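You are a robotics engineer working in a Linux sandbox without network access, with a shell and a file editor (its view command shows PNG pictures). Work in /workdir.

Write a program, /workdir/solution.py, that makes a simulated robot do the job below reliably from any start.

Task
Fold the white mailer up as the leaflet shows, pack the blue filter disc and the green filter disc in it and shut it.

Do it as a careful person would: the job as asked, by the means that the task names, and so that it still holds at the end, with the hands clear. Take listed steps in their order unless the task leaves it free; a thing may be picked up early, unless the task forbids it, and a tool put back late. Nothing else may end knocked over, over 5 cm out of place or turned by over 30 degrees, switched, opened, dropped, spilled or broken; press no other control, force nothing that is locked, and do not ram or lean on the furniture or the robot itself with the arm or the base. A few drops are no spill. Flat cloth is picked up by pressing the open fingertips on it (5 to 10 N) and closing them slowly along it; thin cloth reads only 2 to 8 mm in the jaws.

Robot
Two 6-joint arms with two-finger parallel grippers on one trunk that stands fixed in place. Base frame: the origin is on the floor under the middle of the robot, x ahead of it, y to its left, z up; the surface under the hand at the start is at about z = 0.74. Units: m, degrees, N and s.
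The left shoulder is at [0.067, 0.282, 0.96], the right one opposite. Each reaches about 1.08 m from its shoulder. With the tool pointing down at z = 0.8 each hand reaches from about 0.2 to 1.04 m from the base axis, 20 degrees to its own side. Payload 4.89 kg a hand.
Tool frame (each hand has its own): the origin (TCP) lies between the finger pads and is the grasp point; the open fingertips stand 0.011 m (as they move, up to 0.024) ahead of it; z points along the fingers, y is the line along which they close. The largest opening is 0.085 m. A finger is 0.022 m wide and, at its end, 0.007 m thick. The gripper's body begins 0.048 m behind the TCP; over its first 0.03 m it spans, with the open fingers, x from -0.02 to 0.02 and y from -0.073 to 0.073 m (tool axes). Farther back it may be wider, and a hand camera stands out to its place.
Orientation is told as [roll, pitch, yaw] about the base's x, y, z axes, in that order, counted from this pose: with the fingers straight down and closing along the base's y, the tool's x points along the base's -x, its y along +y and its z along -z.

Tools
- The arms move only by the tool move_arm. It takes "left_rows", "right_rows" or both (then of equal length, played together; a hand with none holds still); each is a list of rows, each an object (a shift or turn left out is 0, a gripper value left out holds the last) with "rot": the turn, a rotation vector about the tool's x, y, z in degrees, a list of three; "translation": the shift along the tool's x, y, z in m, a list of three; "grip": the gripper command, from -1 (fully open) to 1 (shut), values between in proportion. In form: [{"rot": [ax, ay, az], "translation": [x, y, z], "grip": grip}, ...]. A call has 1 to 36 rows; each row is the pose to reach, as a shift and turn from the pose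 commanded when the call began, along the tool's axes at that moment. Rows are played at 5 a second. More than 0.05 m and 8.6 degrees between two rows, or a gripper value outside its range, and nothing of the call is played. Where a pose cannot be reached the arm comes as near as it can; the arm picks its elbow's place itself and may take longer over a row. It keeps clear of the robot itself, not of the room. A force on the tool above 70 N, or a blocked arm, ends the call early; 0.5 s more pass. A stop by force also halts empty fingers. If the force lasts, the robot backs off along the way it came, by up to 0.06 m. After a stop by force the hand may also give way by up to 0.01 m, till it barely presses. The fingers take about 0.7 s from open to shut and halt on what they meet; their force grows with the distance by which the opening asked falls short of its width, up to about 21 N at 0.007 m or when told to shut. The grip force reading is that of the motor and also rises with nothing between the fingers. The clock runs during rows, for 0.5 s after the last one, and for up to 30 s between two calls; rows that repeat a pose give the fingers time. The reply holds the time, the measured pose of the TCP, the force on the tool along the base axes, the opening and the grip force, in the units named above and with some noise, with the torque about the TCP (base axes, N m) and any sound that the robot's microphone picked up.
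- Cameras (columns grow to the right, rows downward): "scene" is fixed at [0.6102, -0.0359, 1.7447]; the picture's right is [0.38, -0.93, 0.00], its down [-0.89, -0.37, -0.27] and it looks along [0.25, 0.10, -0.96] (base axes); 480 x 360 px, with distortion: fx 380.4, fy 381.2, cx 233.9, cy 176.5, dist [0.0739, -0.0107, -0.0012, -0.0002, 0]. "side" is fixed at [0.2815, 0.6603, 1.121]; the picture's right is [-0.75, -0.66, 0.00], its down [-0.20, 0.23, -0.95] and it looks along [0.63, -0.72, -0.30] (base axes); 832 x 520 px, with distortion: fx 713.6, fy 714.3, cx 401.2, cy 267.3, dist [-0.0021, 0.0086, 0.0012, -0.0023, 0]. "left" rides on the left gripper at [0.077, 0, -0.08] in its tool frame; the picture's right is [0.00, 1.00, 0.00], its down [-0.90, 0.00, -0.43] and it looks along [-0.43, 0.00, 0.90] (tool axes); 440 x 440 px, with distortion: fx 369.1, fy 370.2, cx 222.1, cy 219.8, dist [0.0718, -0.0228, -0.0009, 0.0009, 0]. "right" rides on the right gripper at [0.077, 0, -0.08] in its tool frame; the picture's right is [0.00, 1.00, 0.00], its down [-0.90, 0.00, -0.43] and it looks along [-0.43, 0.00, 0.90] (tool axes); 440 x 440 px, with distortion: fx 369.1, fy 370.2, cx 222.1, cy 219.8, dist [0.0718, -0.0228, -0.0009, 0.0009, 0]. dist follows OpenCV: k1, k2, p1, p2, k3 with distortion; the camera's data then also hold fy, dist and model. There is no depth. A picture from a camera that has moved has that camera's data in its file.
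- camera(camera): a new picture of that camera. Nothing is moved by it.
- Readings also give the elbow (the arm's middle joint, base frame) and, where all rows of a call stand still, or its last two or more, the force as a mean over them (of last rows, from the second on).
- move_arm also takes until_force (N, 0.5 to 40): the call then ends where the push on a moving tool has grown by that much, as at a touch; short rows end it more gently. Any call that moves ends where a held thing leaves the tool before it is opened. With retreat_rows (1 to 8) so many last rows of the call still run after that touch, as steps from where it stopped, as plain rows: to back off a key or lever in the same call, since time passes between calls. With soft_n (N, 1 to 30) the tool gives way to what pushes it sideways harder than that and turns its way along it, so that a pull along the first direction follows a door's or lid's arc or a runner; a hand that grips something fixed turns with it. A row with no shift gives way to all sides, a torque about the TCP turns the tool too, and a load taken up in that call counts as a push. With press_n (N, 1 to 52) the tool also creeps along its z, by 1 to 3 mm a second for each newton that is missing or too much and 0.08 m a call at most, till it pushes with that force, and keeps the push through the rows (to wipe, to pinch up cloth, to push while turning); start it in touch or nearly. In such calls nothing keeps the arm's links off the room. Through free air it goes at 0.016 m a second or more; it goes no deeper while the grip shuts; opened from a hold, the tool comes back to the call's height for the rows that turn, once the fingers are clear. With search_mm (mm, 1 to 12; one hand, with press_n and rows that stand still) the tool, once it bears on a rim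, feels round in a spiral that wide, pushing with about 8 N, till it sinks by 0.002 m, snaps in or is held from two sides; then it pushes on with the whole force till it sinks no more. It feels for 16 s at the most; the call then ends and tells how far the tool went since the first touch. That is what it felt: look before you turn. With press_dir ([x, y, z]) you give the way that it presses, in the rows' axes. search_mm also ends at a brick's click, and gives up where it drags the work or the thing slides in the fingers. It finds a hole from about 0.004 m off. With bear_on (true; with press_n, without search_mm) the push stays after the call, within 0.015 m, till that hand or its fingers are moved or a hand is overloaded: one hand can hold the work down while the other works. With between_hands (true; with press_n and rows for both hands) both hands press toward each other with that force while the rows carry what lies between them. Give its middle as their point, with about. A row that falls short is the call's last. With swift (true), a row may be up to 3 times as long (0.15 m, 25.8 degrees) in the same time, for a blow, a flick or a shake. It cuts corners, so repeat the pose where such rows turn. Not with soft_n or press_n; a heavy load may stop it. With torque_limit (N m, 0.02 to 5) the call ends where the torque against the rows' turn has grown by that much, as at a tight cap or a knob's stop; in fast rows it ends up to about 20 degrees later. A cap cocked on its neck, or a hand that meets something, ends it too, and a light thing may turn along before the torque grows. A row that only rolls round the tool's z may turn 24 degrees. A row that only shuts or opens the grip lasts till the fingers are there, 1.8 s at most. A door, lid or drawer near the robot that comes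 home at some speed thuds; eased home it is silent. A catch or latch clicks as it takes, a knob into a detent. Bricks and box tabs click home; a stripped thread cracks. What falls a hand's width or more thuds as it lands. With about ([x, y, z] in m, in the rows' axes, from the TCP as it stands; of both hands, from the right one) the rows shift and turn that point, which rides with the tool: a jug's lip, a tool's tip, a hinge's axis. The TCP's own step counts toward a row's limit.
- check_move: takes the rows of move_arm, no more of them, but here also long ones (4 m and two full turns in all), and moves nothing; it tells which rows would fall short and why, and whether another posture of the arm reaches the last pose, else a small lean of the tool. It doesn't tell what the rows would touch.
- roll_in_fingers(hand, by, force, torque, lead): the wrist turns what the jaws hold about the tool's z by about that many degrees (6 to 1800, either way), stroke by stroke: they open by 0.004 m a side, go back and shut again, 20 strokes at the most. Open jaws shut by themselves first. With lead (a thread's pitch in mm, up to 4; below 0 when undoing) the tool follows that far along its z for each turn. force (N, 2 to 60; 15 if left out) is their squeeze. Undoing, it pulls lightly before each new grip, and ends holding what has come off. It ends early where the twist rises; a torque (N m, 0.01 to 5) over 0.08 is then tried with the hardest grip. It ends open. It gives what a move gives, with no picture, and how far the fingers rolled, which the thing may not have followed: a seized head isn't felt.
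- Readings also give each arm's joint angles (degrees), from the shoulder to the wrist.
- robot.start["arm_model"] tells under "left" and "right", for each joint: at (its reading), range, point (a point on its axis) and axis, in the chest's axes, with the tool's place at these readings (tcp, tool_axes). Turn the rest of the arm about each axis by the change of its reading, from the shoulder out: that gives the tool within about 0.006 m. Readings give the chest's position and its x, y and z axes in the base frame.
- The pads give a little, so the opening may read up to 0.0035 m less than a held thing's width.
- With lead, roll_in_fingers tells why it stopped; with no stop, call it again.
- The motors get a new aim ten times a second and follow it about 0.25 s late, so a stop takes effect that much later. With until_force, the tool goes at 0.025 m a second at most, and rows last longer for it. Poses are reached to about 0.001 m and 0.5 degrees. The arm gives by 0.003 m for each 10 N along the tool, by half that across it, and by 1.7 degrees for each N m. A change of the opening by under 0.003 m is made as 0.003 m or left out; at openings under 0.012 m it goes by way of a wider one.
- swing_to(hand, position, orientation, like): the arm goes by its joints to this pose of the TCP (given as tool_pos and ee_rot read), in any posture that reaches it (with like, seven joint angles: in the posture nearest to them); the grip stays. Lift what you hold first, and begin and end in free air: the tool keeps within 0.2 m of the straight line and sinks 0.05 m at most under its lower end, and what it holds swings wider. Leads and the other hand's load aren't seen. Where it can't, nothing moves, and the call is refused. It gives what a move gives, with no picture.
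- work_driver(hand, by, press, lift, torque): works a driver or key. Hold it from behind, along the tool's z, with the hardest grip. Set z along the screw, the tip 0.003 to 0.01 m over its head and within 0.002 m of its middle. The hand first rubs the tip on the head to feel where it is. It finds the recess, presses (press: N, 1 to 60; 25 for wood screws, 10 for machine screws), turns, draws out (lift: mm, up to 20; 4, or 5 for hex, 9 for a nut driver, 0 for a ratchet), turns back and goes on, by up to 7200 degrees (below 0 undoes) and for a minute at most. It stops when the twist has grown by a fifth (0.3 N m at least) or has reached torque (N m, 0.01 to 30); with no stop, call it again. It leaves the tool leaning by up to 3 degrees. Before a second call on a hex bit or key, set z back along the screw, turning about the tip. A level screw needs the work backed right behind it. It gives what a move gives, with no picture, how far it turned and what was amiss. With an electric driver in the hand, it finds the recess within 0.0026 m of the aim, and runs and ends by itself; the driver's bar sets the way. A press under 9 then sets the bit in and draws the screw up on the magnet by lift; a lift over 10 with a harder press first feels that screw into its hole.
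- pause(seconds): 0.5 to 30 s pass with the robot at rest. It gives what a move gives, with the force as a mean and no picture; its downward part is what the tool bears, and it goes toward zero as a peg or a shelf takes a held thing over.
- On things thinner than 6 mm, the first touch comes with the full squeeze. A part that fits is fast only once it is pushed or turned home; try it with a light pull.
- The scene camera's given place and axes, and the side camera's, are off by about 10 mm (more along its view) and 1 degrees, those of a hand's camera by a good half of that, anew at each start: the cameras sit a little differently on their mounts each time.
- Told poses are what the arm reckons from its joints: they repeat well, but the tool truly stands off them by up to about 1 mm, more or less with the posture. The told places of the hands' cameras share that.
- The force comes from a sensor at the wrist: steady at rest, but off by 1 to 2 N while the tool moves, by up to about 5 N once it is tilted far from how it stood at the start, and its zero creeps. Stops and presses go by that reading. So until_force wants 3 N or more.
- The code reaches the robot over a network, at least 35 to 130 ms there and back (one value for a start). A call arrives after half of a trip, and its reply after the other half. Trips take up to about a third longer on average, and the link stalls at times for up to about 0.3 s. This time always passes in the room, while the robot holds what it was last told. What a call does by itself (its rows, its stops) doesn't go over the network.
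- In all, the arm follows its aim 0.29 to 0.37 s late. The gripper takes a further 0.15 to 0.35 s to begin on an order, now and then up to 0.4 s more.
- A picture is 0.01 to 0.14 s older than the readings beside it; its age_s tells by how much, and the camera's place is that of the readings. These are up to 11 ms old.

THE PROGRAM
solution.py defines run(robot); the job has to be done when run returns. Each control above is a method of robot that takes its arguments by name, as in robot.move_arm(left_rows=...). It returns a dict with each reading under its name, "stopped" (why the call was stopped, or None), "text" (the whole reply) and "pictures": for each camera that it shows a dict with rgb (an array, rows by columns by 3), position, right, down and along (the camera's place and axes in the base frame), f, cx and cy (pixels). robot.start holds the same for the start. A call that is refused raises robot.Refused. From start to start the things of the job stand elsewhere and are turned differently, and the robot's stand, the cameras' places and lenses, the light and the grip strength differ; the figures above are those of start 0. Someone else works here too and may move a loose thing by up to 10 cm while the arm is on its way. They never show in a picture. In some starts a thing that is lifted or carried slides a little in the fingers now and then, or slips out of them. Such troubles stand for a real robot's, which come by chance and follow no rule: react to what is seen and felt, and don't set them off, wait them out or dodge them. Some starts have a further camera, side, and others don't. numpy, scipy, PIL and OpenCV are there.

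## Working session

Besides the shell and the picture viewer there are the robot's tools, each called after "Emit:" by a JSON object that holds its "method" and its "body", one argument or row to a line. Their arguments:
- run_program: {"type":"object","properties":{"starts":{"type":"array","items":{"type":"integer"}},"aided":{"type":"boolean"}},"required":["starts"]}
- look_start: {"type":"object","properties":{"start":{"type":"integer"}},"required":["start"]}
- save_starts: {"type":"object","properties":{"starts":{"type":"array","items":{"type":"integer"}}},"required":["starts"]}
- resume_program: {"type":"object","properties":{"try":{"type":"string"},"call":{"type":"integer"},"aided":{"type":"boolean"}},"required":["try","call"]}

Start 0 reads:
time: 0.0
left_tool_pos: [0.652, 0.3162, 1.037]
left_ee_rot: [-0.1, 0.0, 0.0]
left_wrist_force: [0.0, 0.0, 0.0]
left_wrist_torque: [0.0, 0.0, 0.0]
left_gripper_width: 0.0852
left_grasp_force: 0.1
left_joint angles: [-3.0, 14.3, 0.0, 89.3, 103.6, 89.9, -3.0]
left_elbow: [0.1651, 0.418, 1.3722]
right_tool_pos: [0.6337, -0.294, 1.0534]
right_ee_rot: [0.0, 0.0, 0.0]
right_wrist_force: [0.0, 0.0, 0.0]
right_wrist_torque: [0.0, 0.0, 0.0]
right_gripper_width: 0.0852
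right_grasp_force: 0.1
right_joint angles: [-0.8, 12.0, 0.0, 89.9, 101.8, 90.0, -0.8]
right_elbow: [0.1479, -0.4139, 1.3761]
chest position: [0.0001, -0.0001, 0.96]
chest axes: [[1.0, 0.0, 0.0], [0.0, 1.0, 0.0], [0.0, 0.0, 1.0]]
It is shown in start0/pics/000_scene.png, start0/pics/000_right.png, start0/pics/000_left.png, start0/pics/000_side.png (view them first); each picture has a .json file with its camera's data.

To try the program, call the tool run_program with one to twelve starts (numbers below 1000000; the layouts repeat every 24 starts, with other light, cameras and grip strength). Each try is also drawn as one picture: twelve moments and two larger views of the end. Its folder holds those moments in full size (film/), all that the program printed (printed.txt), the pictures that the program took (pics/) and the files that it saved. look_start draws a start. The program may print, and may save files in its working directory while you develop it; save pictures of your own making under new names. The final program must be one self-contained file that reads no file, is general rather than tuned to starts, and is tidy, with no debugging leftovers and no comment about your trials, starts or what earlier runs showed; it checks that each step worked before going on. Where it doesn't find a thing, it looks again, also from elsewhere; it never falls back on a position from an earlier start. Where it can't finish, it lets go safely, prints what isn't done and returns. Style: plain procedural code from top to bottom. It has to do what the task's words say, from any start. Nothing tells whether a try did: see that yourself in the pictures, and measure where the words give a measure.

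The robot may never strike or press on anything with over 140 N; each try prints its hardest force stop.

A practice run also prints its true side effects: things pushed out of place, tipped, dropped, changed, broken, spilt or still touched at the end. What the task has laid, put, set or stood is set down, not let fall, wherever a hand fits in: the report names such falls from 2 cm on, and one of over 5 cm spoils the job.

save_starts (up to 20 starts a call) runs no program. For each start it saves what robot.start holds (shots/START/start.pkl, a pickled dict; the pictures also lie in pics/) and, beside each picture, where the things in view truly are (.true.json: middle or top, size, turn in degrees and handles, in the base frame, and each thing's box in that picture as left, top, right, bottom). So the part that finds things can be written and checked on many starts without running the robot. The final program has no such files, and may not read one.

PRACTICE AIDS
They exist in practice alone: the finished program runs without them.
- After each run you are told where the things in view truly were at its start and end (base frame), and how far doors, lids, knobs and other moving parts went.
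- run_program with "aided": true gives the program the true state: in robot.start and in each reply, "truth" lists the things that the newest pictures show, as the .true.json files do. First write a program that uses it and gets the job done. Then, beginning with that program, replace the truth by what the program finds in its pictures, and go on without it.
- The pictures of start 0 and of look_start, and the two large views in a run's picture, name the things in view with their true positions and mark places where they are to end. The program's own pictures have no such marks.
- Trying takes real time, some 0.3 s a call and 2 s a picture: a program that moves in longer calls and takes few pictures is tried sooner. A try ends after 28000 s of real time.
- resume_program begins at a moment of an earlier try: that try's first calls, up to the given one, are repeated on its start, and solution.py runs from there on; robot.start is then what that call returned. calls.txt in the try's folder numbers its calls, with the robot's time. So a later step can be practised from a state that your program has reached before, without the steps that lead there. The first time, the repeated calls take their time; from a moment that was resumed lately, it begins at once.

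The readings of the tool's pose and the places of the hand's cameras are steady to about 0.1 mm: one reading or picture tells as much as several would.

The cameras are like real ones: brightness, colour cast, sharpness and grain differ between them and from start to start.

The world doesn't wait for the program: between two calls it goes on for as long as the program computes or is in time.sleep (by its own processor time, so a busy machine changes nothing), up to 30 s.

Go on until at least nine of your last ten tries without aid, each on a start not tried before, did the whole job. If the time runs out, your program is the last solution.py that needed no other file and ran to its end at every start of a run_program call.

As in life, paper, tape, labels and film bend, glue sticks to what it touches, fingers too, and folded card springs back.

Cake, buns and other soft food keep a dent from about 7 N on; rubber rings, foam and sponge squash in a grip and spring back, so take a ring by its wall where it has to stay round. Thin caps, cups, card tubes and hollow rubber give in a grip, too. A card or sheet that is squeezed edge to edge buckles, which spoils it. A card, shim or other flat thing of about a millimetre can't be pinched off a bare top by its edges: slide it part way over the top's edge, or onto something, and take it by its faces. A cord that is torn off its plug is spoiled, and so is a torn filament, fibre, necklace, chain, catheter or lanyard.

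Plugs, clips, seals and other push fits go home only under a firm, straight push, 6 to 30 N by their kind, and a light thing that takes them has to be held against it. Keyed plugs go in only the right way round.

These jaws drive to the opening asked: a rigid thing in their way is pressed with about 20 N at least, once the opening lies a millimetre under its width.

```bash
cd /workdir; ls -laR . | head -50; cat start0/pics/*.json
```

```text
.:
total 16
drwxr-xr-x  4 agent agent 4096 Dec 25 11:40 .
drwxr-xr-x 22 root  root  4096 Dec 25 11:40 ..
drwxr-xr-x  2 agent agent 4096 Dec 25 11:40 pics
drwxr-xr-x  3 agent agent 4096 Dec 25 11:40 start0

./pics:
total 8
drwxr-xr-x 2 agent agent 4096 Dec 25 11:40 .
drwxr-xr-x 4 agent agent 4096 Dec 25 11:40 ..

./start0:
total 12
drwxr-xr-x 3 agent agent 4096 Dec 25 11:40 .
drwxr-xr-x 4 agent agent 4096 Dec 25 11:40 ..
drwxr-xr-x 2 agent agent 4096 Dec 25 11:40 pics

./start0/pics:
total 1308
drwxr-xr-x 2 agent agent   4096 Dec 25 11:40 .
drwxr-xr-x 3 agent agent   4096 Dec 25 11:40 ..
-rw-r--r-- 1 agent agent    276 Jan  1  1970 000_left.json
-rw-r--r-- 1 agent agent 290194 Jan  1  1970 000_left.png
-rw-r--r-- 1 agent agent    271 Jan  1  1970 000_right.json
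-rw-r--r-- 1 agent agent 242978 Jan  1  1970 000_right.png
-rw-r--r-- 1 agent agent    276 Jan  1  1970 000_scene.json
-rw-r--r-- 1 agent agent 266581 Jan  1  1970 000_scene.png
-rw-r--r-- 1 agent agent    276 Jan  1  1970 000_side.json
-rw-r--r-- 1 agent agent 504087 Jan  1  1970 000_side.png
{"position": [0.5751, 0.3163, 1.1172], "right": [-0.0014, 1.0, -0.0022], "down": [0.9032, 0.0022, 0.4292], "along": [0.4292, -0.0014, -0.9032], "f": 369.1, "cx": 222.1, "cy": 219.8, "fy": 370.2, "dist": [0.0718, -0.0228, -0.0009, 0.0009, 0], "model": "radial", "age_s": 0.025}{"position": [0.5566, -0.2946, 1.134], "right": [-0.0009, 1.0, -0.0004], "down": [0.9028, 0.001, 0.4301], "along": [0.4301, 0.0, -0.9028], "f": 369.1, "cx": 222.1, "cy": 219.8, "fy": 370.2, "dist": [0.0718, -0.0228, -0.0009, 0.0009, 0], "model": "radial", "age_s": 0.027}{"position": [0.6102, -0.0359, 1.7447], "right": [0.38, -0.925, 0.0], "down": [-0.8902, -0.3657, -0.2718], "along": [0.2514, 0.1033, -0.9624], "f": 380.4, "cx": 233.9, "cy": 176.5, "fy": 381.2, "dist": [0.0739, -0.0107, -0.0012, -0.0002, 0], "model": "radial", "age_s": 0.053}{"position": [0.2815, 0.6603, 1.121], "right": [-0.752, -0.6591, 0.0], "down": [-0.2005, 0.2288, -0.9526], "along": [0.6279, -0.7164, -0.3042], "f": 713.6, "cx": 401.2, "cy": 267.3, "fy": 714.3, "dist": [-0.0021, 0.0086, 0.0012, -0.0023, 0], "model": "radial", "age_s": 0.033}
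```

View /workdir/start0/pics/000_scene.png

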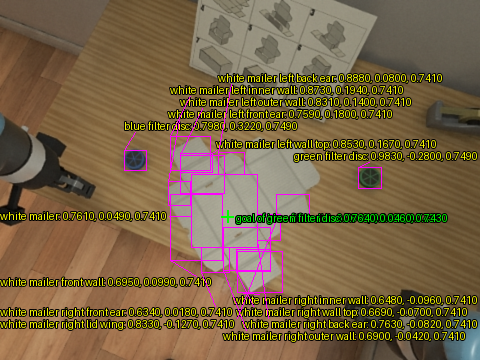

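View /workdir/start0/pics/000_side.png

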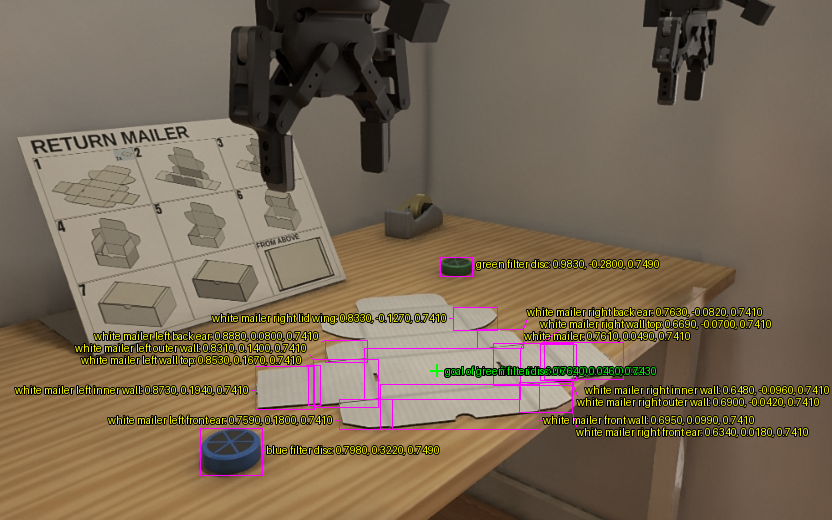

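View /workdir/start0/pics/000_left.png

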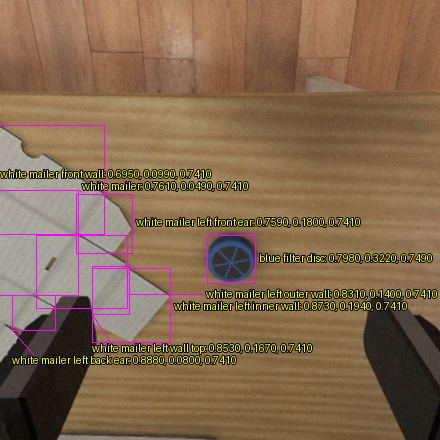

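View /workdir/start0/pics/000_right.png

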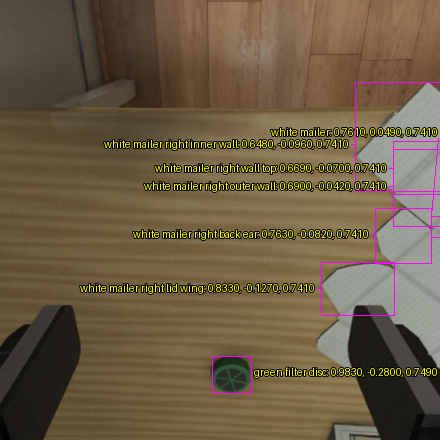

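Emit:
{"method": "save_starts", "body": {
  "starts": [0,1,2,3,4,5,6,7,8,9,10,11,12,13,14,15,16,17,18,19]
}}

```text
shots/0: start.pkl, pics/000_scene.true.json, pics/000_right.true.json, pics/000_left.true.json, pics/000_side.true.json
shots/1: start.pkl, pics/000_scene.true.json, pics/000_right.true.json, pics/000_left.true.json, pics/000_side.true.json
shots/2: start.pkl, pics/000_scene.true.json, pics/000_right.true.json, pics/000_left.true.json, pics/000_side.true.json
shots/3: start.pkl, pics/000_scene.true.json, pics/000_right.true.json, pics/000_left.true.json, pics/000_side.true.json
shots/4: start.pkl, pics/000_scene.true.json, pics/000_right.true.json, pics/000_left.true.json, pics/000_side.true.json
shots/5: start.pkl, pics/000_scene.true.json, pics/000_right.true.json, pics/000_left.true.json, pics/000_side.true.json
shots/6: start.pkl, pics/000_scene.true.json, pics/000_right.true.json, pics/000_left.true.json, pics/000_side.true.json
shots/7: start.pkl, pics/000_scene.true.json, pics/000_right.true.json, pics/000_left.true.json, pics/000_side.true.json
shots/8: start.pkl, pics/000_scene.true.json, pics/000_right.true.json, pics/000_left.true.json, pics/000_side.true.json
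shots/9: start.pkl, pics/000_scene.true.json, pics/000_right.true.json, pics/000_left.true.json, pics/000_side.true.json
shots/10: start.pkl, pics/000_scene.true.json, pics/000_right.true.json, pics/000_left.true.json, pics/000_side.true.json
shots/11: start.pkl, pics/000_scene.true.json, pics/000_right.true.json, pics/000_left.true.json, pics/000_side.true.json
shots/12: start.pkl, pics/000_scene.true.json, pics/000_right.true.json, pics/000_left.true.json, pics/000_side.true.json
shots/13: start.pkl, pics/000_scene.true.json, pics/000_right.true.json, pics/000_left.true.json, pics/000_side.true.json
shots/14: start.pkl, pics/000_scene.true.json, pics/000_right.true.json, pics/000_left.true.json, pics/000_side.true.json
shots/15: start.pkl, pics/000_scene.true.json, pics/000_right.true.json, pics/000_left.true.json, pics/000_side.true.json
shots/16: start.pkl, pics/000_scene.true.json, pics/000_right.true.json, pics/000_left.true.json, pics/000_side.true.json
shots/17: start.pkl, pics/000_scene.true.json, pics/000_right.true.json, pics/000_left.true.json, pics/000_side.true.json
shots/18: start.pkl, pics/000_scene.true.json, pics/000_right.true.json, pics/000_left.true.json, pics/000_side.true.json
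shots/19: start.pkl, pics/000_scene.true.json, pics/000_right.true.json, pics/000_left.true.json, pics/000_side.true.json
```

```bash
cd /workdir; ls -R shots | head -40; nproc; free -g; python3 -V; pip list 2>/dev/null
```

```text
shots:
0
1
10
11
12
13
14
15
16
17
18
19
2
3
4
5
6
7
8
9

shots/0:
pics
start.pkl

shots/0/pics:
000_left.json
000_left.png
000_left.true.json
000_right.json
000_right.png
000_right.true.json
000_scene.json
000_scene.png
000_scene.true.json
000_side.json
000_side.png
000_side.true.json

2
               total        used        free      shared  buff/cache   available
Mem:               3           0           3           0           0           3
Swap:              0           0           0
Python 3.13.15
```

Emit:
{"method": "save_starts", "body": {
  "starts": [20,21,22,23]
}}

```text
shots/20: start.pkl, pics/000_scene.true.json, pics/000_right.true.json, pics/000_left.true.json, pics/000_side.true.json
shots/21: start.pkl, pics/000_scene.true.json, pics/000_right.true.json, pics/000_left.true.json, pics/000_side.true.json
shots/22: start.pkl, pics/000_scene.true.json, pics/000_right.true.json, pics/000_left.true.json, pics/000_side.true.json
shots/23: start.pkl, pics/000_scene.true.json, pics/000_right.true.json, pics/000_left.true.json, pics/000_side.true.json
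```

```bash
cd /workdir; cat shots/0/pics/000_scene.true.json; echo; python3 -c "
import pickle
d=pickle.load(open('shots/0/start.pkl','rb'))
for k,v in d.items():
    if k=='pictures':
        for c,p in v.items(): print(c,{a:(b if a!='rgb' else b.shape) for a,b in p.items()})
    else: print(k,':',v)
"; python3 -c "
import importlib
for m in ['numpy','scipy','cv2','PIL','matplotlib','mujoco','skimage','trimesh']:
    try: print(m, importlib.import_module(m).__version__)
    except Exception as e: print(m,'no')"
```

```text
{"time_s": 0.0, "things": [{"name": "white mailer", "centre": [0.761, 0.049, 0.741], "size": [0.166, 0.103, 0.003], "yaw": -128.0, "tilt": 0, "foot_top_z": [0.74, 0.743], "box": [191, 174, 257, 247]}, {"name": "blue filter disc", "centre": [0.798, 0.322, 0.749], "size": [0.055, 0.055, 0.018], "yaw": -18.0, "tilt": 0, "foot_top_z": [0.74, 0.758], "box": [124, 150, 146, 170]}, {"name": "white mailer inside", "top": [0.764, 0.046, 0.743], "size": [0.122, 0.076], "yaw": -128.0}, {"name": "green filter disc", "centre": [0.983, -0.28, 0.749], "size": [0.055, 0.055, 0.018], "yaw": -164.0, "tilt": 0, "foot_top_z": [0.74, 0.758], "box": [358, 167, 381, 188]}, {"name": "white mailer left front ear", "centre": [0.759, 0.18, 0.741], "handles": [[0.772, 0.191, 0.741]], "moves": "turns", "axis": [0.79, -0.61, 0.0], "pivot": [0.743, 0.163, 0.741], "now": -0.0, "shut_open": [90.0, 0.0], "box": [168, 181, 190, 205]}, {"name": "white mailer front wall", "centre": [0.695, 0.099, 0.741], "moves": "turns", "axis": [0.61, 0.79, 0.0], "pivot": [0.72, 0.08, 0.741], "now": 0.0, "shut_open": [90.0, 0.0], "box": [170, 194, 222, 260]}, {"name": "white mailer right inner wall", "centre": [0.648, -0.096, 0.741], "handles": [[0.634, -0.115, 0.741]], "moves": "turns", "axis": [-0.79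, 0.61, 0.0], "pivot": [0.667, -0.072, 0.741], "now": -0.0, "shut_open": [90.0, 0.0], "box": [237, 251, 282, 292]}, {"name": "white mailer right wall top", "centre": [0.669, -0.07, 0.741], "moves": "turns", "axis": [-0.79, 0.61, 0.0], "pivot": [0.671, -0.067, 0.741], "now": -0.0, "shut_open": [90.0, 0.0], "box": [236, 249, 270, 271]}, {"name": "white mailer left wall top", "centre": [0.853, 0.167, 0.741], "moves": "turns", "axis": [0.79, -0.61, 0.0], "pivot": [0.85, 0.165, 0.741], "now": -0.0, "shut_open": [90.0, 0.0], "box": [180, 153, 212, 172]}, {"name": "white mailer left outer wall", "centre": [0.831, 0.14, 0.741], "moves": "turns", "axis": [0.79, -0.61, 0.0], "pivot": [0.812, 0.115, 0.741], "now": -0.0, "shut_open": [90.0, 0.0], "box": [180, 155, 224, 193]}, {"name": "white mailer left inner wall", "centre": [0.873, 0.194, 0.741], "handles": [[0.888, 0.213, 0.741]], "moves": "turns", "axis": [0.79, -0.61, 0.0], "pivot": [0.854, 0.17, 0.741], "now": -0.0, "shut_open": [90.0, 0.0], "box": [170, 136, 210, 170]}, {"name": "white mailer right back ear", "centre": [0.763, -0.082, 0.741], "handles": [[0.749, -0.093, 0.741]], "moves": "turns", "axis": [-0.79, 0.61, 0.0], "pivot": [0.778, -0.066, 0.741], "now": 0.0, "shut_open": [90.0, 0.0], "box": [257, 214, 280, 240]}, {"name": "white mailer right outer wall", "centre": [0.69, -0.042, 0.741], "moves": "turns", "axis": [-0.79, 0.61, 0.0], "pivot": [0.71, -0.017, 0.741], "now": -0.0, "shut_open": [90.0, 0.0], "box": [223, 227, 270, 270]}, {"name": "white mailer right lid wing", "centre": [0.833, -0.127, 0.741], "handles": [[0.826, -0.151, 0.741]], "moves": "turns", "axis": [-0.79, 0.61, 0.0], "pivot": [0.845, -0.108, 0.741], "now": 0.0, "shut_open": [90.0, 0.0], "box": [276, 194, 309, 220]}, {"name": "white mailer right front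 ear", "centre": [0.634, 0.018, 0.741], "handles": [[0.626, 0.002, 0.741]], "moves": "turns", "axis": [-0.79, 0.61, 0.0], "pivot": [0.646, 0.037, 0.741], "now": -0.0, "shut_open": [90.0, 0.0], "box": [201, 247, 229, 272]}, {"name": "white mailer left back ear", "centre": [0.888, 0.08, 0.741], "handles": [[0.895, 0.096, 0.741]], "moves": "turns", "axis": [0.79, -0.61, 0.0], "pivot": [0.876, 0.061, 0.741], "now": 0.0, "shut_open": [90.0, 0.0], "box": [218, 152, 244, 174]}]}
stopped : None
text : time: 0.0
left_tool_pos: [0.652, 0.3162, 1.037]
left_ee_rot: [-0.1, 0.0, 0.0]
left_wrist_force: [0.0, 0.0, 0.0]
left_wrist_torque: [0.0, 0.0, 0.0]
left_gripper_width: 0.0852
left_grasp_force: 0.1
left_joint angles: [-3.0, 14.3, 0.0, 89.3, 103.6, 89.9, -3.0]
left_elbow: [0.1651, 0.418, 1.3722]
right_tool_pos: [0.6337, -0.294, 1.0534]
right_ee_rot: [0.0, 0.0, 0.0]
right_wrist_force: [0.0, 0.0, 0.0]
right_wrist_torque: [0.0, 0.0, 0.0]
right_gripper_width: 0.0852
right_grasp_force: 0.1
right_joint angles: [-0.8, 12.0, 0.0, 89.9, 101.8, 90.0, -0.8]
right_elbow: [0.1479, -0.4139, 1.3761]
chest position: [0.0001, -0.0001, 0.96]
chest axes: [[1.0, 0.0, 0.0], [0.0, 1.0, 0.0], [0.0, 0.0, 1.0]]
time : 0.0
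left_tool_pos : [0.652, 0.3162, 1.037]
left_ee_rot : [-0.1, 0.0, 0.0]
left_wrist_force : [0.0, 0.0, 0.0]
left_wrist_torque : [0.0, 0.0, 0.0]
left_gripper_width : 0.0852
left_grasp_force : 0.1
left_joint angles : [-3.0, 14.3, 0.0, 89.3, 103.6, 89.9, -3.0]
left_elbow : [0.1651, 0.418, 1.3722]
right_tool_pos : [0.6337, -0.294, 1.0534]
right_ee_rot : [0.0, 0.0, 0.0]
right_wrist_force : [0.0, 0.0, 0.0]
right_wrist_torque : [0.0, 0.0, 0.0]
right_gripper_width : 0.0852
right_grasp_force : 0.1
right_joint angles : [-0.8, 12.0, 0.0, 89.9, 101.8, 90.0, -0.8]
right_elbow : [0.1479, -0.4139, 1.3761]
chest position : [0.0001, -0.0001, 0.96]
chest axes : [[1.0, 0.0, 0.0], [0.0, 1.0, 0.0], [0.0, 0.0, 1.0]]
scene {'position': array([ 0.6102, -0.0359,  1.7447]), 'right': array([ 0.38 , -0.925,  0.   ]), 'down': array([-0.8902, -0.3657, -0.2718]), 'along': array([ 0.2514,  0.1033, -0.9624]), 'f': 380.4, 'cx': 233.9, 'cy': 176.5, 'fy': 381.2, 'dist': array([ 0.0739, -0.0107, -0.0012, -0.0002,  0.    ]), 'model': 'radial', 'age_s': 0.053, 'rgb': (360, 480, 3)}
right {'position': array([ 0.5566, -0.2946,  1.134 ]), 'right': array([-9.e-04,  1.e+00, -4.e-04]), 'down': array([0.9028, 0.001 , 0.4301]), 'along': array([ 0.4301,  0.    , -0.9028]), 'f': 369.1, 'cx': 222.1, 'cy': 219.8, 'fy': 370.2, 'dist': array([ 0.0718, -0.0228, -0.0009,  0.0009,  0.    ]), 'model': 'radial', 'age_s': 0.027, 'rgb': (440, 440, 3)}
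left {'position': array([0.5751, 0.3163, 1.1172]), 'right': array([-0.0014,  1.    , -0.0022]), 'down': array([0.9032, 0.0022, 0.4292]), 'along': array([ 0.4292, -0.0014, -0.9032]), 'f': 369.1, 'cx': 222.1, 'cy': 219.8, 'fy': 370.2, 'dist': array([ 0.0718, -0.0228, -0.0009,  0.0009,  0.    ]), 'model': 'radial', 'age_s': 0.025, 'rgb': (440, 440, 3)}
side {'position': array([0.2815, 0.6603, 1.121 ]), 'right': array([-0.752 , -0.6591,  0.    ]), 'down': array([-0.2005,  0.2288, -0.9526]), 'along': array([ 0.6279, -0.7164, -0.3042]), 'f': 713.6, 'cx': 401.2, 'cy': 267.3, 'fy': 714.3, 'dist': array([-0.0021,  0.0086,  0.0012, -0.0023,  0.    ]), 'model': 'radial', 'age_s': 0.033, 'rgb': (520, 832, 3)}
arm_model : {'left': {'at': [-2.98, 14.33, 0.0, 89.33, 103.61, 89.91, -2.95], 'range': [[-170.0, 170.0], [-95.0, 112.0], [0.0, 0.0], [2.0, 164.0], [-66.0, 273.0], [-170.0, 170.0], [-175.0, 175.0]], 'point': [[0.06, 0.42, 0.0], [0.0672, 0.2822, 0.0], [0.0672, 0.2822, 0.0], [0.1654, 0.4185, 0.4118], [0.5458, 0.4383, 0.3191], [0.5524, 0.3115, 0.3191], [0.6522, 0.3165, 0.219]], 'axis': [[0.0, 0.0, -1.0], [-0.0521, 0.9986, 0.0], [0.0, 0.0, 0.0], [-0.0521, 0.9986, 0.0], [0.0521, -0.9986, 0.0], [0.9986, 0.0521, -0.0009], [0.0008, 0.0017, 1.0]], 'slides': [False, False, False, False, False, False, False], 'tcp': [0.6521, 0.3163, 0.077], 'tool_axes': [[-1.0, -0.0005, 0.0008], [-0.0005, 1.0, -0.0017], [-0.0008, -0.0017, -1.0]]}, 'right': {'at': [-0.82, 11.96, 0.0, 89.87, 101.84, 90.0, -0.82], 'range': [[-170.0, 170.0], [-95.0, 112.0], [0.0, 0.0], [2.0, 164.0], [-66.0, 273.0], [-170.0, 170.0], [-175.0, 175.0]], 'point': [[0.06, -0.42, 0.0], [0.062, -0.282, 0.0], [0.062, -0.282, 0.0], [0.1482, -0.4143, 0.4158], [0.5318, -0.4197, 0.3354], [0.5336, -0.2927, 0.3354], [0.6336, -0.2942, 0.2354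]], 'axis': [[0.0, 0.0, 1.0], [0.0143, 0.9999, 0.0], [0.0, 0.0, 0.0], [0.0143, 0.9999, 0.0], [-0.0143, -0.9999, 0.0], [-0.9999, 0.0143, -0.0002], [0.0002, 0.0, -1.0]], 'slides': [False, False, False, False, False, False, False], 'tcp': [0.6337, -0.2942, 0.0934], 'tool_axes': [[-1.0, 0.0, -0.0002], [0.0, 1.0, 0.0], [0.0002, 0.0, -1.0]]}}
numpy 2.3.5
scipy 1.16.1
cv2 4.12.0
PIL 12.3.0
matplotlib no
mujoco 3.10.0
skimage no
trimesh no
```

View /workdir/shots/0/pics/000_side.png

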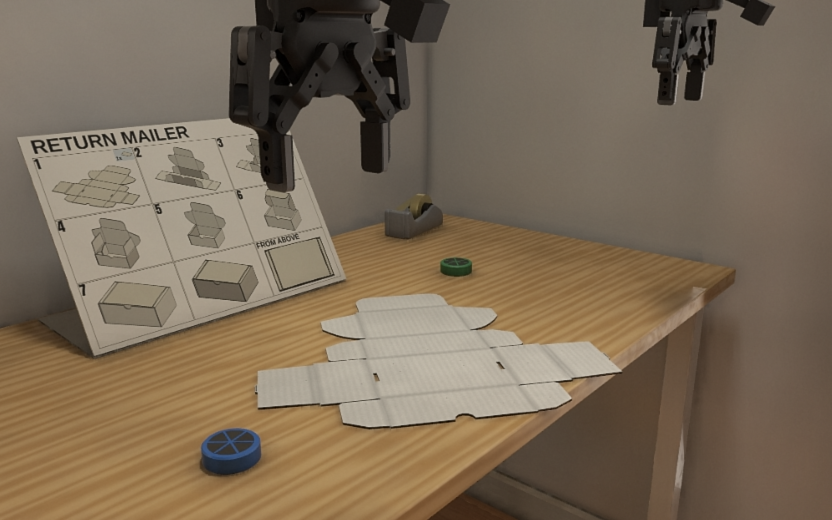

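View /workdir/shots/0/pics/000_scene.png

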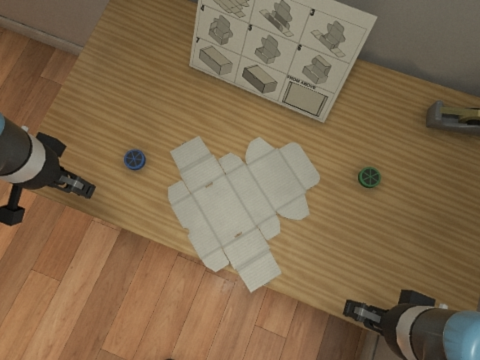

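```bash
cd /workdir; cat > m1.py <<'E'
from PIL import Image, ImageDraw
import json,os
for k in range(2):
    im=Image.new('RGB',(480*4,360*3))
    for i in range(12):
        s=k*12+i
        a=Image.open(f'shots/{s}/pics/000_scene.png'); 
        a=a.convert('RGB'); print(s,a.size, os.path.exists(f'shots/{s}/pics/000_side.png'))
        a=a.resize((480,360)); ImageDraw.Draw(a).text((5,5),str(s),fill=(255,0,0))
        im.paste(a,(480*(i%4),360*(i//4)))
    im.save(f'pics/m{k}.png')
for s in range(24):
    t=json.load(open(f'shots/{s}/pics/000_scene.true.json'))['things']
    print(s)
    for x in t:
        if 'size' in x: print('   ',x['name'],x.get('centre',x.get('top')),x['size'],x['yaw'])
E
python3 m1.py
```

```text
0 (480, 360) True
1 (480, 360) True
2 (480, 360) True
3 (480, 360) True
4 (480, 360) True
5 (480, 360) True
6 (480, 360) True
7 (480, 360) True
8 (480, 360) True
9 (480, 360) True
10 (480, 360) True
11 (480, 360) True
12 (480, 360) True
13 (480, 360) True
14 (480, 360) True
15 (480, 360) True
16 (480, 360) True
17 (480, 360) True
18 (480, 360) True
19 (480, 360) True
20 (480, 360) True
21 (480, 360) True
22 (480, 360) True
23 (480, 360) True
0
    white mailer [0.761, 0.049, 0.741] [0.166, 0.103, 0.003] -128.0
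    blue filter disc [0.798, 0.322, 0.749] [0.055, 0.055, 0.018] -18.0
    white mailer inside [0.764, 0.046, 0.743] [0.122, 0.076] -128.0
    green filter disc [0.983, -0.28, 0.749] [0.055, 0.055, 0.018] -164.0
1
    white mailer [0.75, 0.016, 0.741] [0.166, 0.103, 0.003] -117.0
    blue filter disc [0.914, 0.296, 0.749] [0.055, 0.055, 0.018] -136.0
    white mailer inside [0.753, 0.014, 0.743] [0.122, 0.076] -117.0
    green filter disc [0.743, -0.3, 0.749] [0.055, 0.055, 0.018] -40.0
2
    white mailer [0.856, -0.041, 0.741] [0.166, 0.103, 0.003] 67.0
    blue filter disc [0.899, 0.276, 0.749] [0.055, 0.055, 0.018] -36.0
    white mailer inside [0.852, -0.039, 0.743] [0.122, 0.076] 67.0
    green filter disc [0.812, -0.319, 0.749] [0.055, 0.055, 0.018] -101.0
3
    white mailer [0.777, 0.08, 0.741] [0.166, 0.103, 0.003] -142.0
    blue filter disc [0.989, 0.325, 0.749] [0.055, 0.055, 0.018] 162.0
    white mailer inside [0.78, 0.077, 0.743] [0.122, 0.076] -142.0
    green filter disc [0.97, -0.323, 0.749] [0.055, 0.055, 0.018] 123.0
4
    white mailer [0.731, 0.006, 0.741] [0.166, 0.103, 0.003] -87.0
    blue filter disc [0.762, 0.321, 0.749] [0.055, 0.055, 0.018] 98.0
    white mailer inside [0.735, 0.006, 0.743] [0.122, 0.076] -87.0
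    green filter disc [0.957, -0.314, 0.749] [0.055, 0.055, 0.018] -62.0
5
    white mailer [0.807, -0.105, 0.741] [0.166, 0.103, 0.003] 27.0
    blue filter disc [0.897, 0.229, 0.749] [0.055, 0.055, 0.018] -40.0
    white mailer inside [0.806, -0.101, 0.743] [0.122, 0.076] 27.0
    green filter disc [0.885, -0.3, 0.749] [0.055, 0.055, 0.018] 129.0
6
    white mailer [0.746, -0.049, 0.741] [0.166, 0.103, 0.003] -127.0
    blue filter disc [0.877, 0.248, 0.749] [0.055, 0.055, 0.018] -42.0
    white mailer inside [0.75, -0.051, 0.743] [0.122, 0.076] -127.0
    green filter disc [0.765, -0.351, 0.749] [0.055, 0.055, 0.018] 121.0
7
    white mailer [0.73, -0.092, 0.741] [0.166, 0.103, 0.003] -64.0
    blue filter disc [0.838, 0.248, 0.749] [0.055, 0.055, 0.018] -17.0
    white mailer inside [0.734, -0.091, 0.743] [0.122, 0.076] -64.0
    green filter disc [1.008, -0.294, 0.749] [0.055, 0.055, 0.018] 15.0
8
    white mailer [0.72, -0.036, 0.741] [0.166, 0.103, 0.003] -99.0
    blue filter disc [0.788, 0.256, 0.749] [0.055, 0.055, 0.018] 154.0
    white mailer inside [0.724, -0.036, 0.743] [0.122, 0.076] -99.0
    green filter disc [0.91, -0.298, 0.749] [0.055, 0.055, 0.018] -157.0
9
    white mailer [0.783, 0.089, 0.741] [0.166, 0.103, 0.003] -143.0
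    blue filter disc [0.91, 0.343, 0.749] [0.055, 0.055, 0.018] -13.0
    white mailer inside [0.785, 0.086, 0.743] [0.122, 0.076] -143.0
    green filter disc [0.813, -0.362, 0.749] [0.055, 0.055, 0.018] -135.0
10
    white mailer [0.79, 0.001, 0.741] [0.166, 0.103, 0.003] 36.0
    blue filter disc [0.938, 0.267, 0.749] [0.055, 0.055, 0.018] 165.0
    white mailer inside [0.788, 0.004, 0.743] [0.122, 0.076] 36.0
    green filter disc [0.8, -0.248, 0.749] [0.055, 0.055, 0.018] -44.0
11
    white mailer [0.77, 0.009, 0.741] [0.166, 0.103, 0.003] -81.0
    blue filter disc [0.908, 0.245, 0.749] [0.055, 0.055, 0.018] 77.0
    white mailer inside [0.774, 0.01, 0.743] [0.122, 0.076] -81.0
    green filter disc [0.828, -0.292, 0.749] [0.055, 0.055, 0.018] 20.0
12
    white mailer [0.757, -0.16, 0.741] [0.166, 0.103, 0.003] -48.0
    blue filter disc [0.806, 0.147, 0.749] [0.055, 0.055, 0.018] 133.0
    white mailer inside [0.76, -0.157, 0.743] [0.122, 0.076] -48.0
    green filter disc [0.978, -0.349, 0.749] [0.055, 0.055, 0.018] 40.0
13
    white mailer [0.786, -0.029, 0.741] [0.166, 0.103, 0.003] -50.0
    blue filter disc [0.829, 0.366, 0.749] [0.055, 0.055, 0.018] -153.0
    white mailer inside [0.79, -0.026, 0.743] [0.122, 0.076] -50.0
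    green filter disc [0.795, -0.295, 0.749] [0.055, 0.055, 0.018] -22.0
14
    white mailer [0.851, -0.139, 0.741] [0.166, 0.103, 0.003] 95.0
    blue filter disc [0.676, 0.078, 0.749] [0.055, 0.055, 0.018] 97.0
    white mailer inside [0.847, -0.139, 0.743] [0.122, 0.076] 95.0
    green filter disc [0.667, -0.366, 0.749] [0.055, 0.055, 0.018] -50.0
15
    white mailer [0.812, -0.002, 0.741] [0.166, 0.103, 0.003] 179.0
    blue filter disc [0.885, 0.222, 0.749] [0.055, 0.055, 0.018] -35.0
    white mailer inside [0.812, -0.006, 0.743] [0.122, 0.076] 179.0
    green filter disc [0.776, -0.313, 0.749] [0.055, 0.055, 0.018] -180.0
16
    white mailer [0.848, 0.006, 0.741] [0.166, 0.103, 0.003] 55.0
    blue filter disc [0.84, 0.296, 0.749] [0.055, 0.055, 0.018] 65.0
    white mailer inside [0.845, 0.008, 0.743] [0.122, 0.076] 55.0
    green filter disc [0.993, -0.129, 0.749] [0.055, 0.055, 0.018] -122.0
17
    white mailer [0.747, 0.025, 0.741] [0.166, 0.103, 0.003] -94.0
    blue filter disc [0.916, 0.245, 0.749] [0.055, 0.055, 0.018] 133.0
    white mailer inside [0.751, 0.025, 0.743] [0.122, 0.076] -94.0
    green filter disc [0.91, -0.199, 0.749] [0.055, 0.055, 0.018] -126.0
18
    white mailer [0.738, -0.1, 0.741] [0.166, 0.103, 0.003] -84.0
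    blue filter disc [0.832, 0.125, 0.749] [0.055, 0.055, 0.018] -129.0
    white mailer inside [0.742, -0.1, 0.743] [0.122, 0.076] -84.0
    green filter disc [0.956, -0.313, 0.749] [0.055, 0.055, 0.018] 161.0
19
    white mailer [0.81, 0.096, 0.741] [0.166, 0.103, 0.003] 27.0
    blue filter disc [0.76, 0.412, 0.749] [0.055, 0.055, 0.018] -98.0
    white mailer inside [0.808, 0.099, 0.743] [0.122, 0.076] 27.0
    green filter disc [1.005, -0.081, 0.749] [0.055, 0.055, 0.018] 120.0
20
    white mailer [0.87, -0.033, 0.741] [0.166, 0.103, 0.003] 80.0
    blue filter disc [0.878, 0.249, 0.749] [0.055, 0.055, 0.018] -180.0
    white mailer inside [0.866, -0.032, 0.743] [0.122, 0.076] 80.0
    green filter disc [0.967, -0.303, 0.749] [0.055, 0.055, 0.018] -60.0
21
    white mailer [0.783, 0.154, 0.741] [0.166, 0.103, 0.003] -41.0
    blue filter disc [0.727, 0.363, 0.749] [0.055, 0.055, 0.018] -91.0
    white mailer inside [0.786, 0.157, 0.743] [0.122, 0.076] -41.0
    green filter disc [0.869, -0.076, 0.749] [0.055, 0.055, 0.018] -126.0
22
    white mailer [0.713, -0.091, 0.741] [0.166, 0.103, 0.003] -78.0
    blue filter disc [0.957, 0.142, 0.749] [0.055, 0.055, 0.018] 9.0
    white mailer inside [0.717, -0.091, 0.743] [0.122, 0.076] -78.0
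    green filter disc [0.881, -0.267, 0.749] [0.055, 0.055, 0.018] 177.0
23
    white mailer [0.803, 0.085, 0.741] [0.166, 0.103, 0.003] 163.0
    blue filter disc [0.837, 0.273, 0.749] [0.055, 0.055, 0.018] 174.0
    white mailer inside [0.801, 0.081, 0.743] [0.122, 0.076] 163.0
    green filter disc [0.985, -0.275, 0.749] [0.055, 0.055, 0.018] -51.0
```

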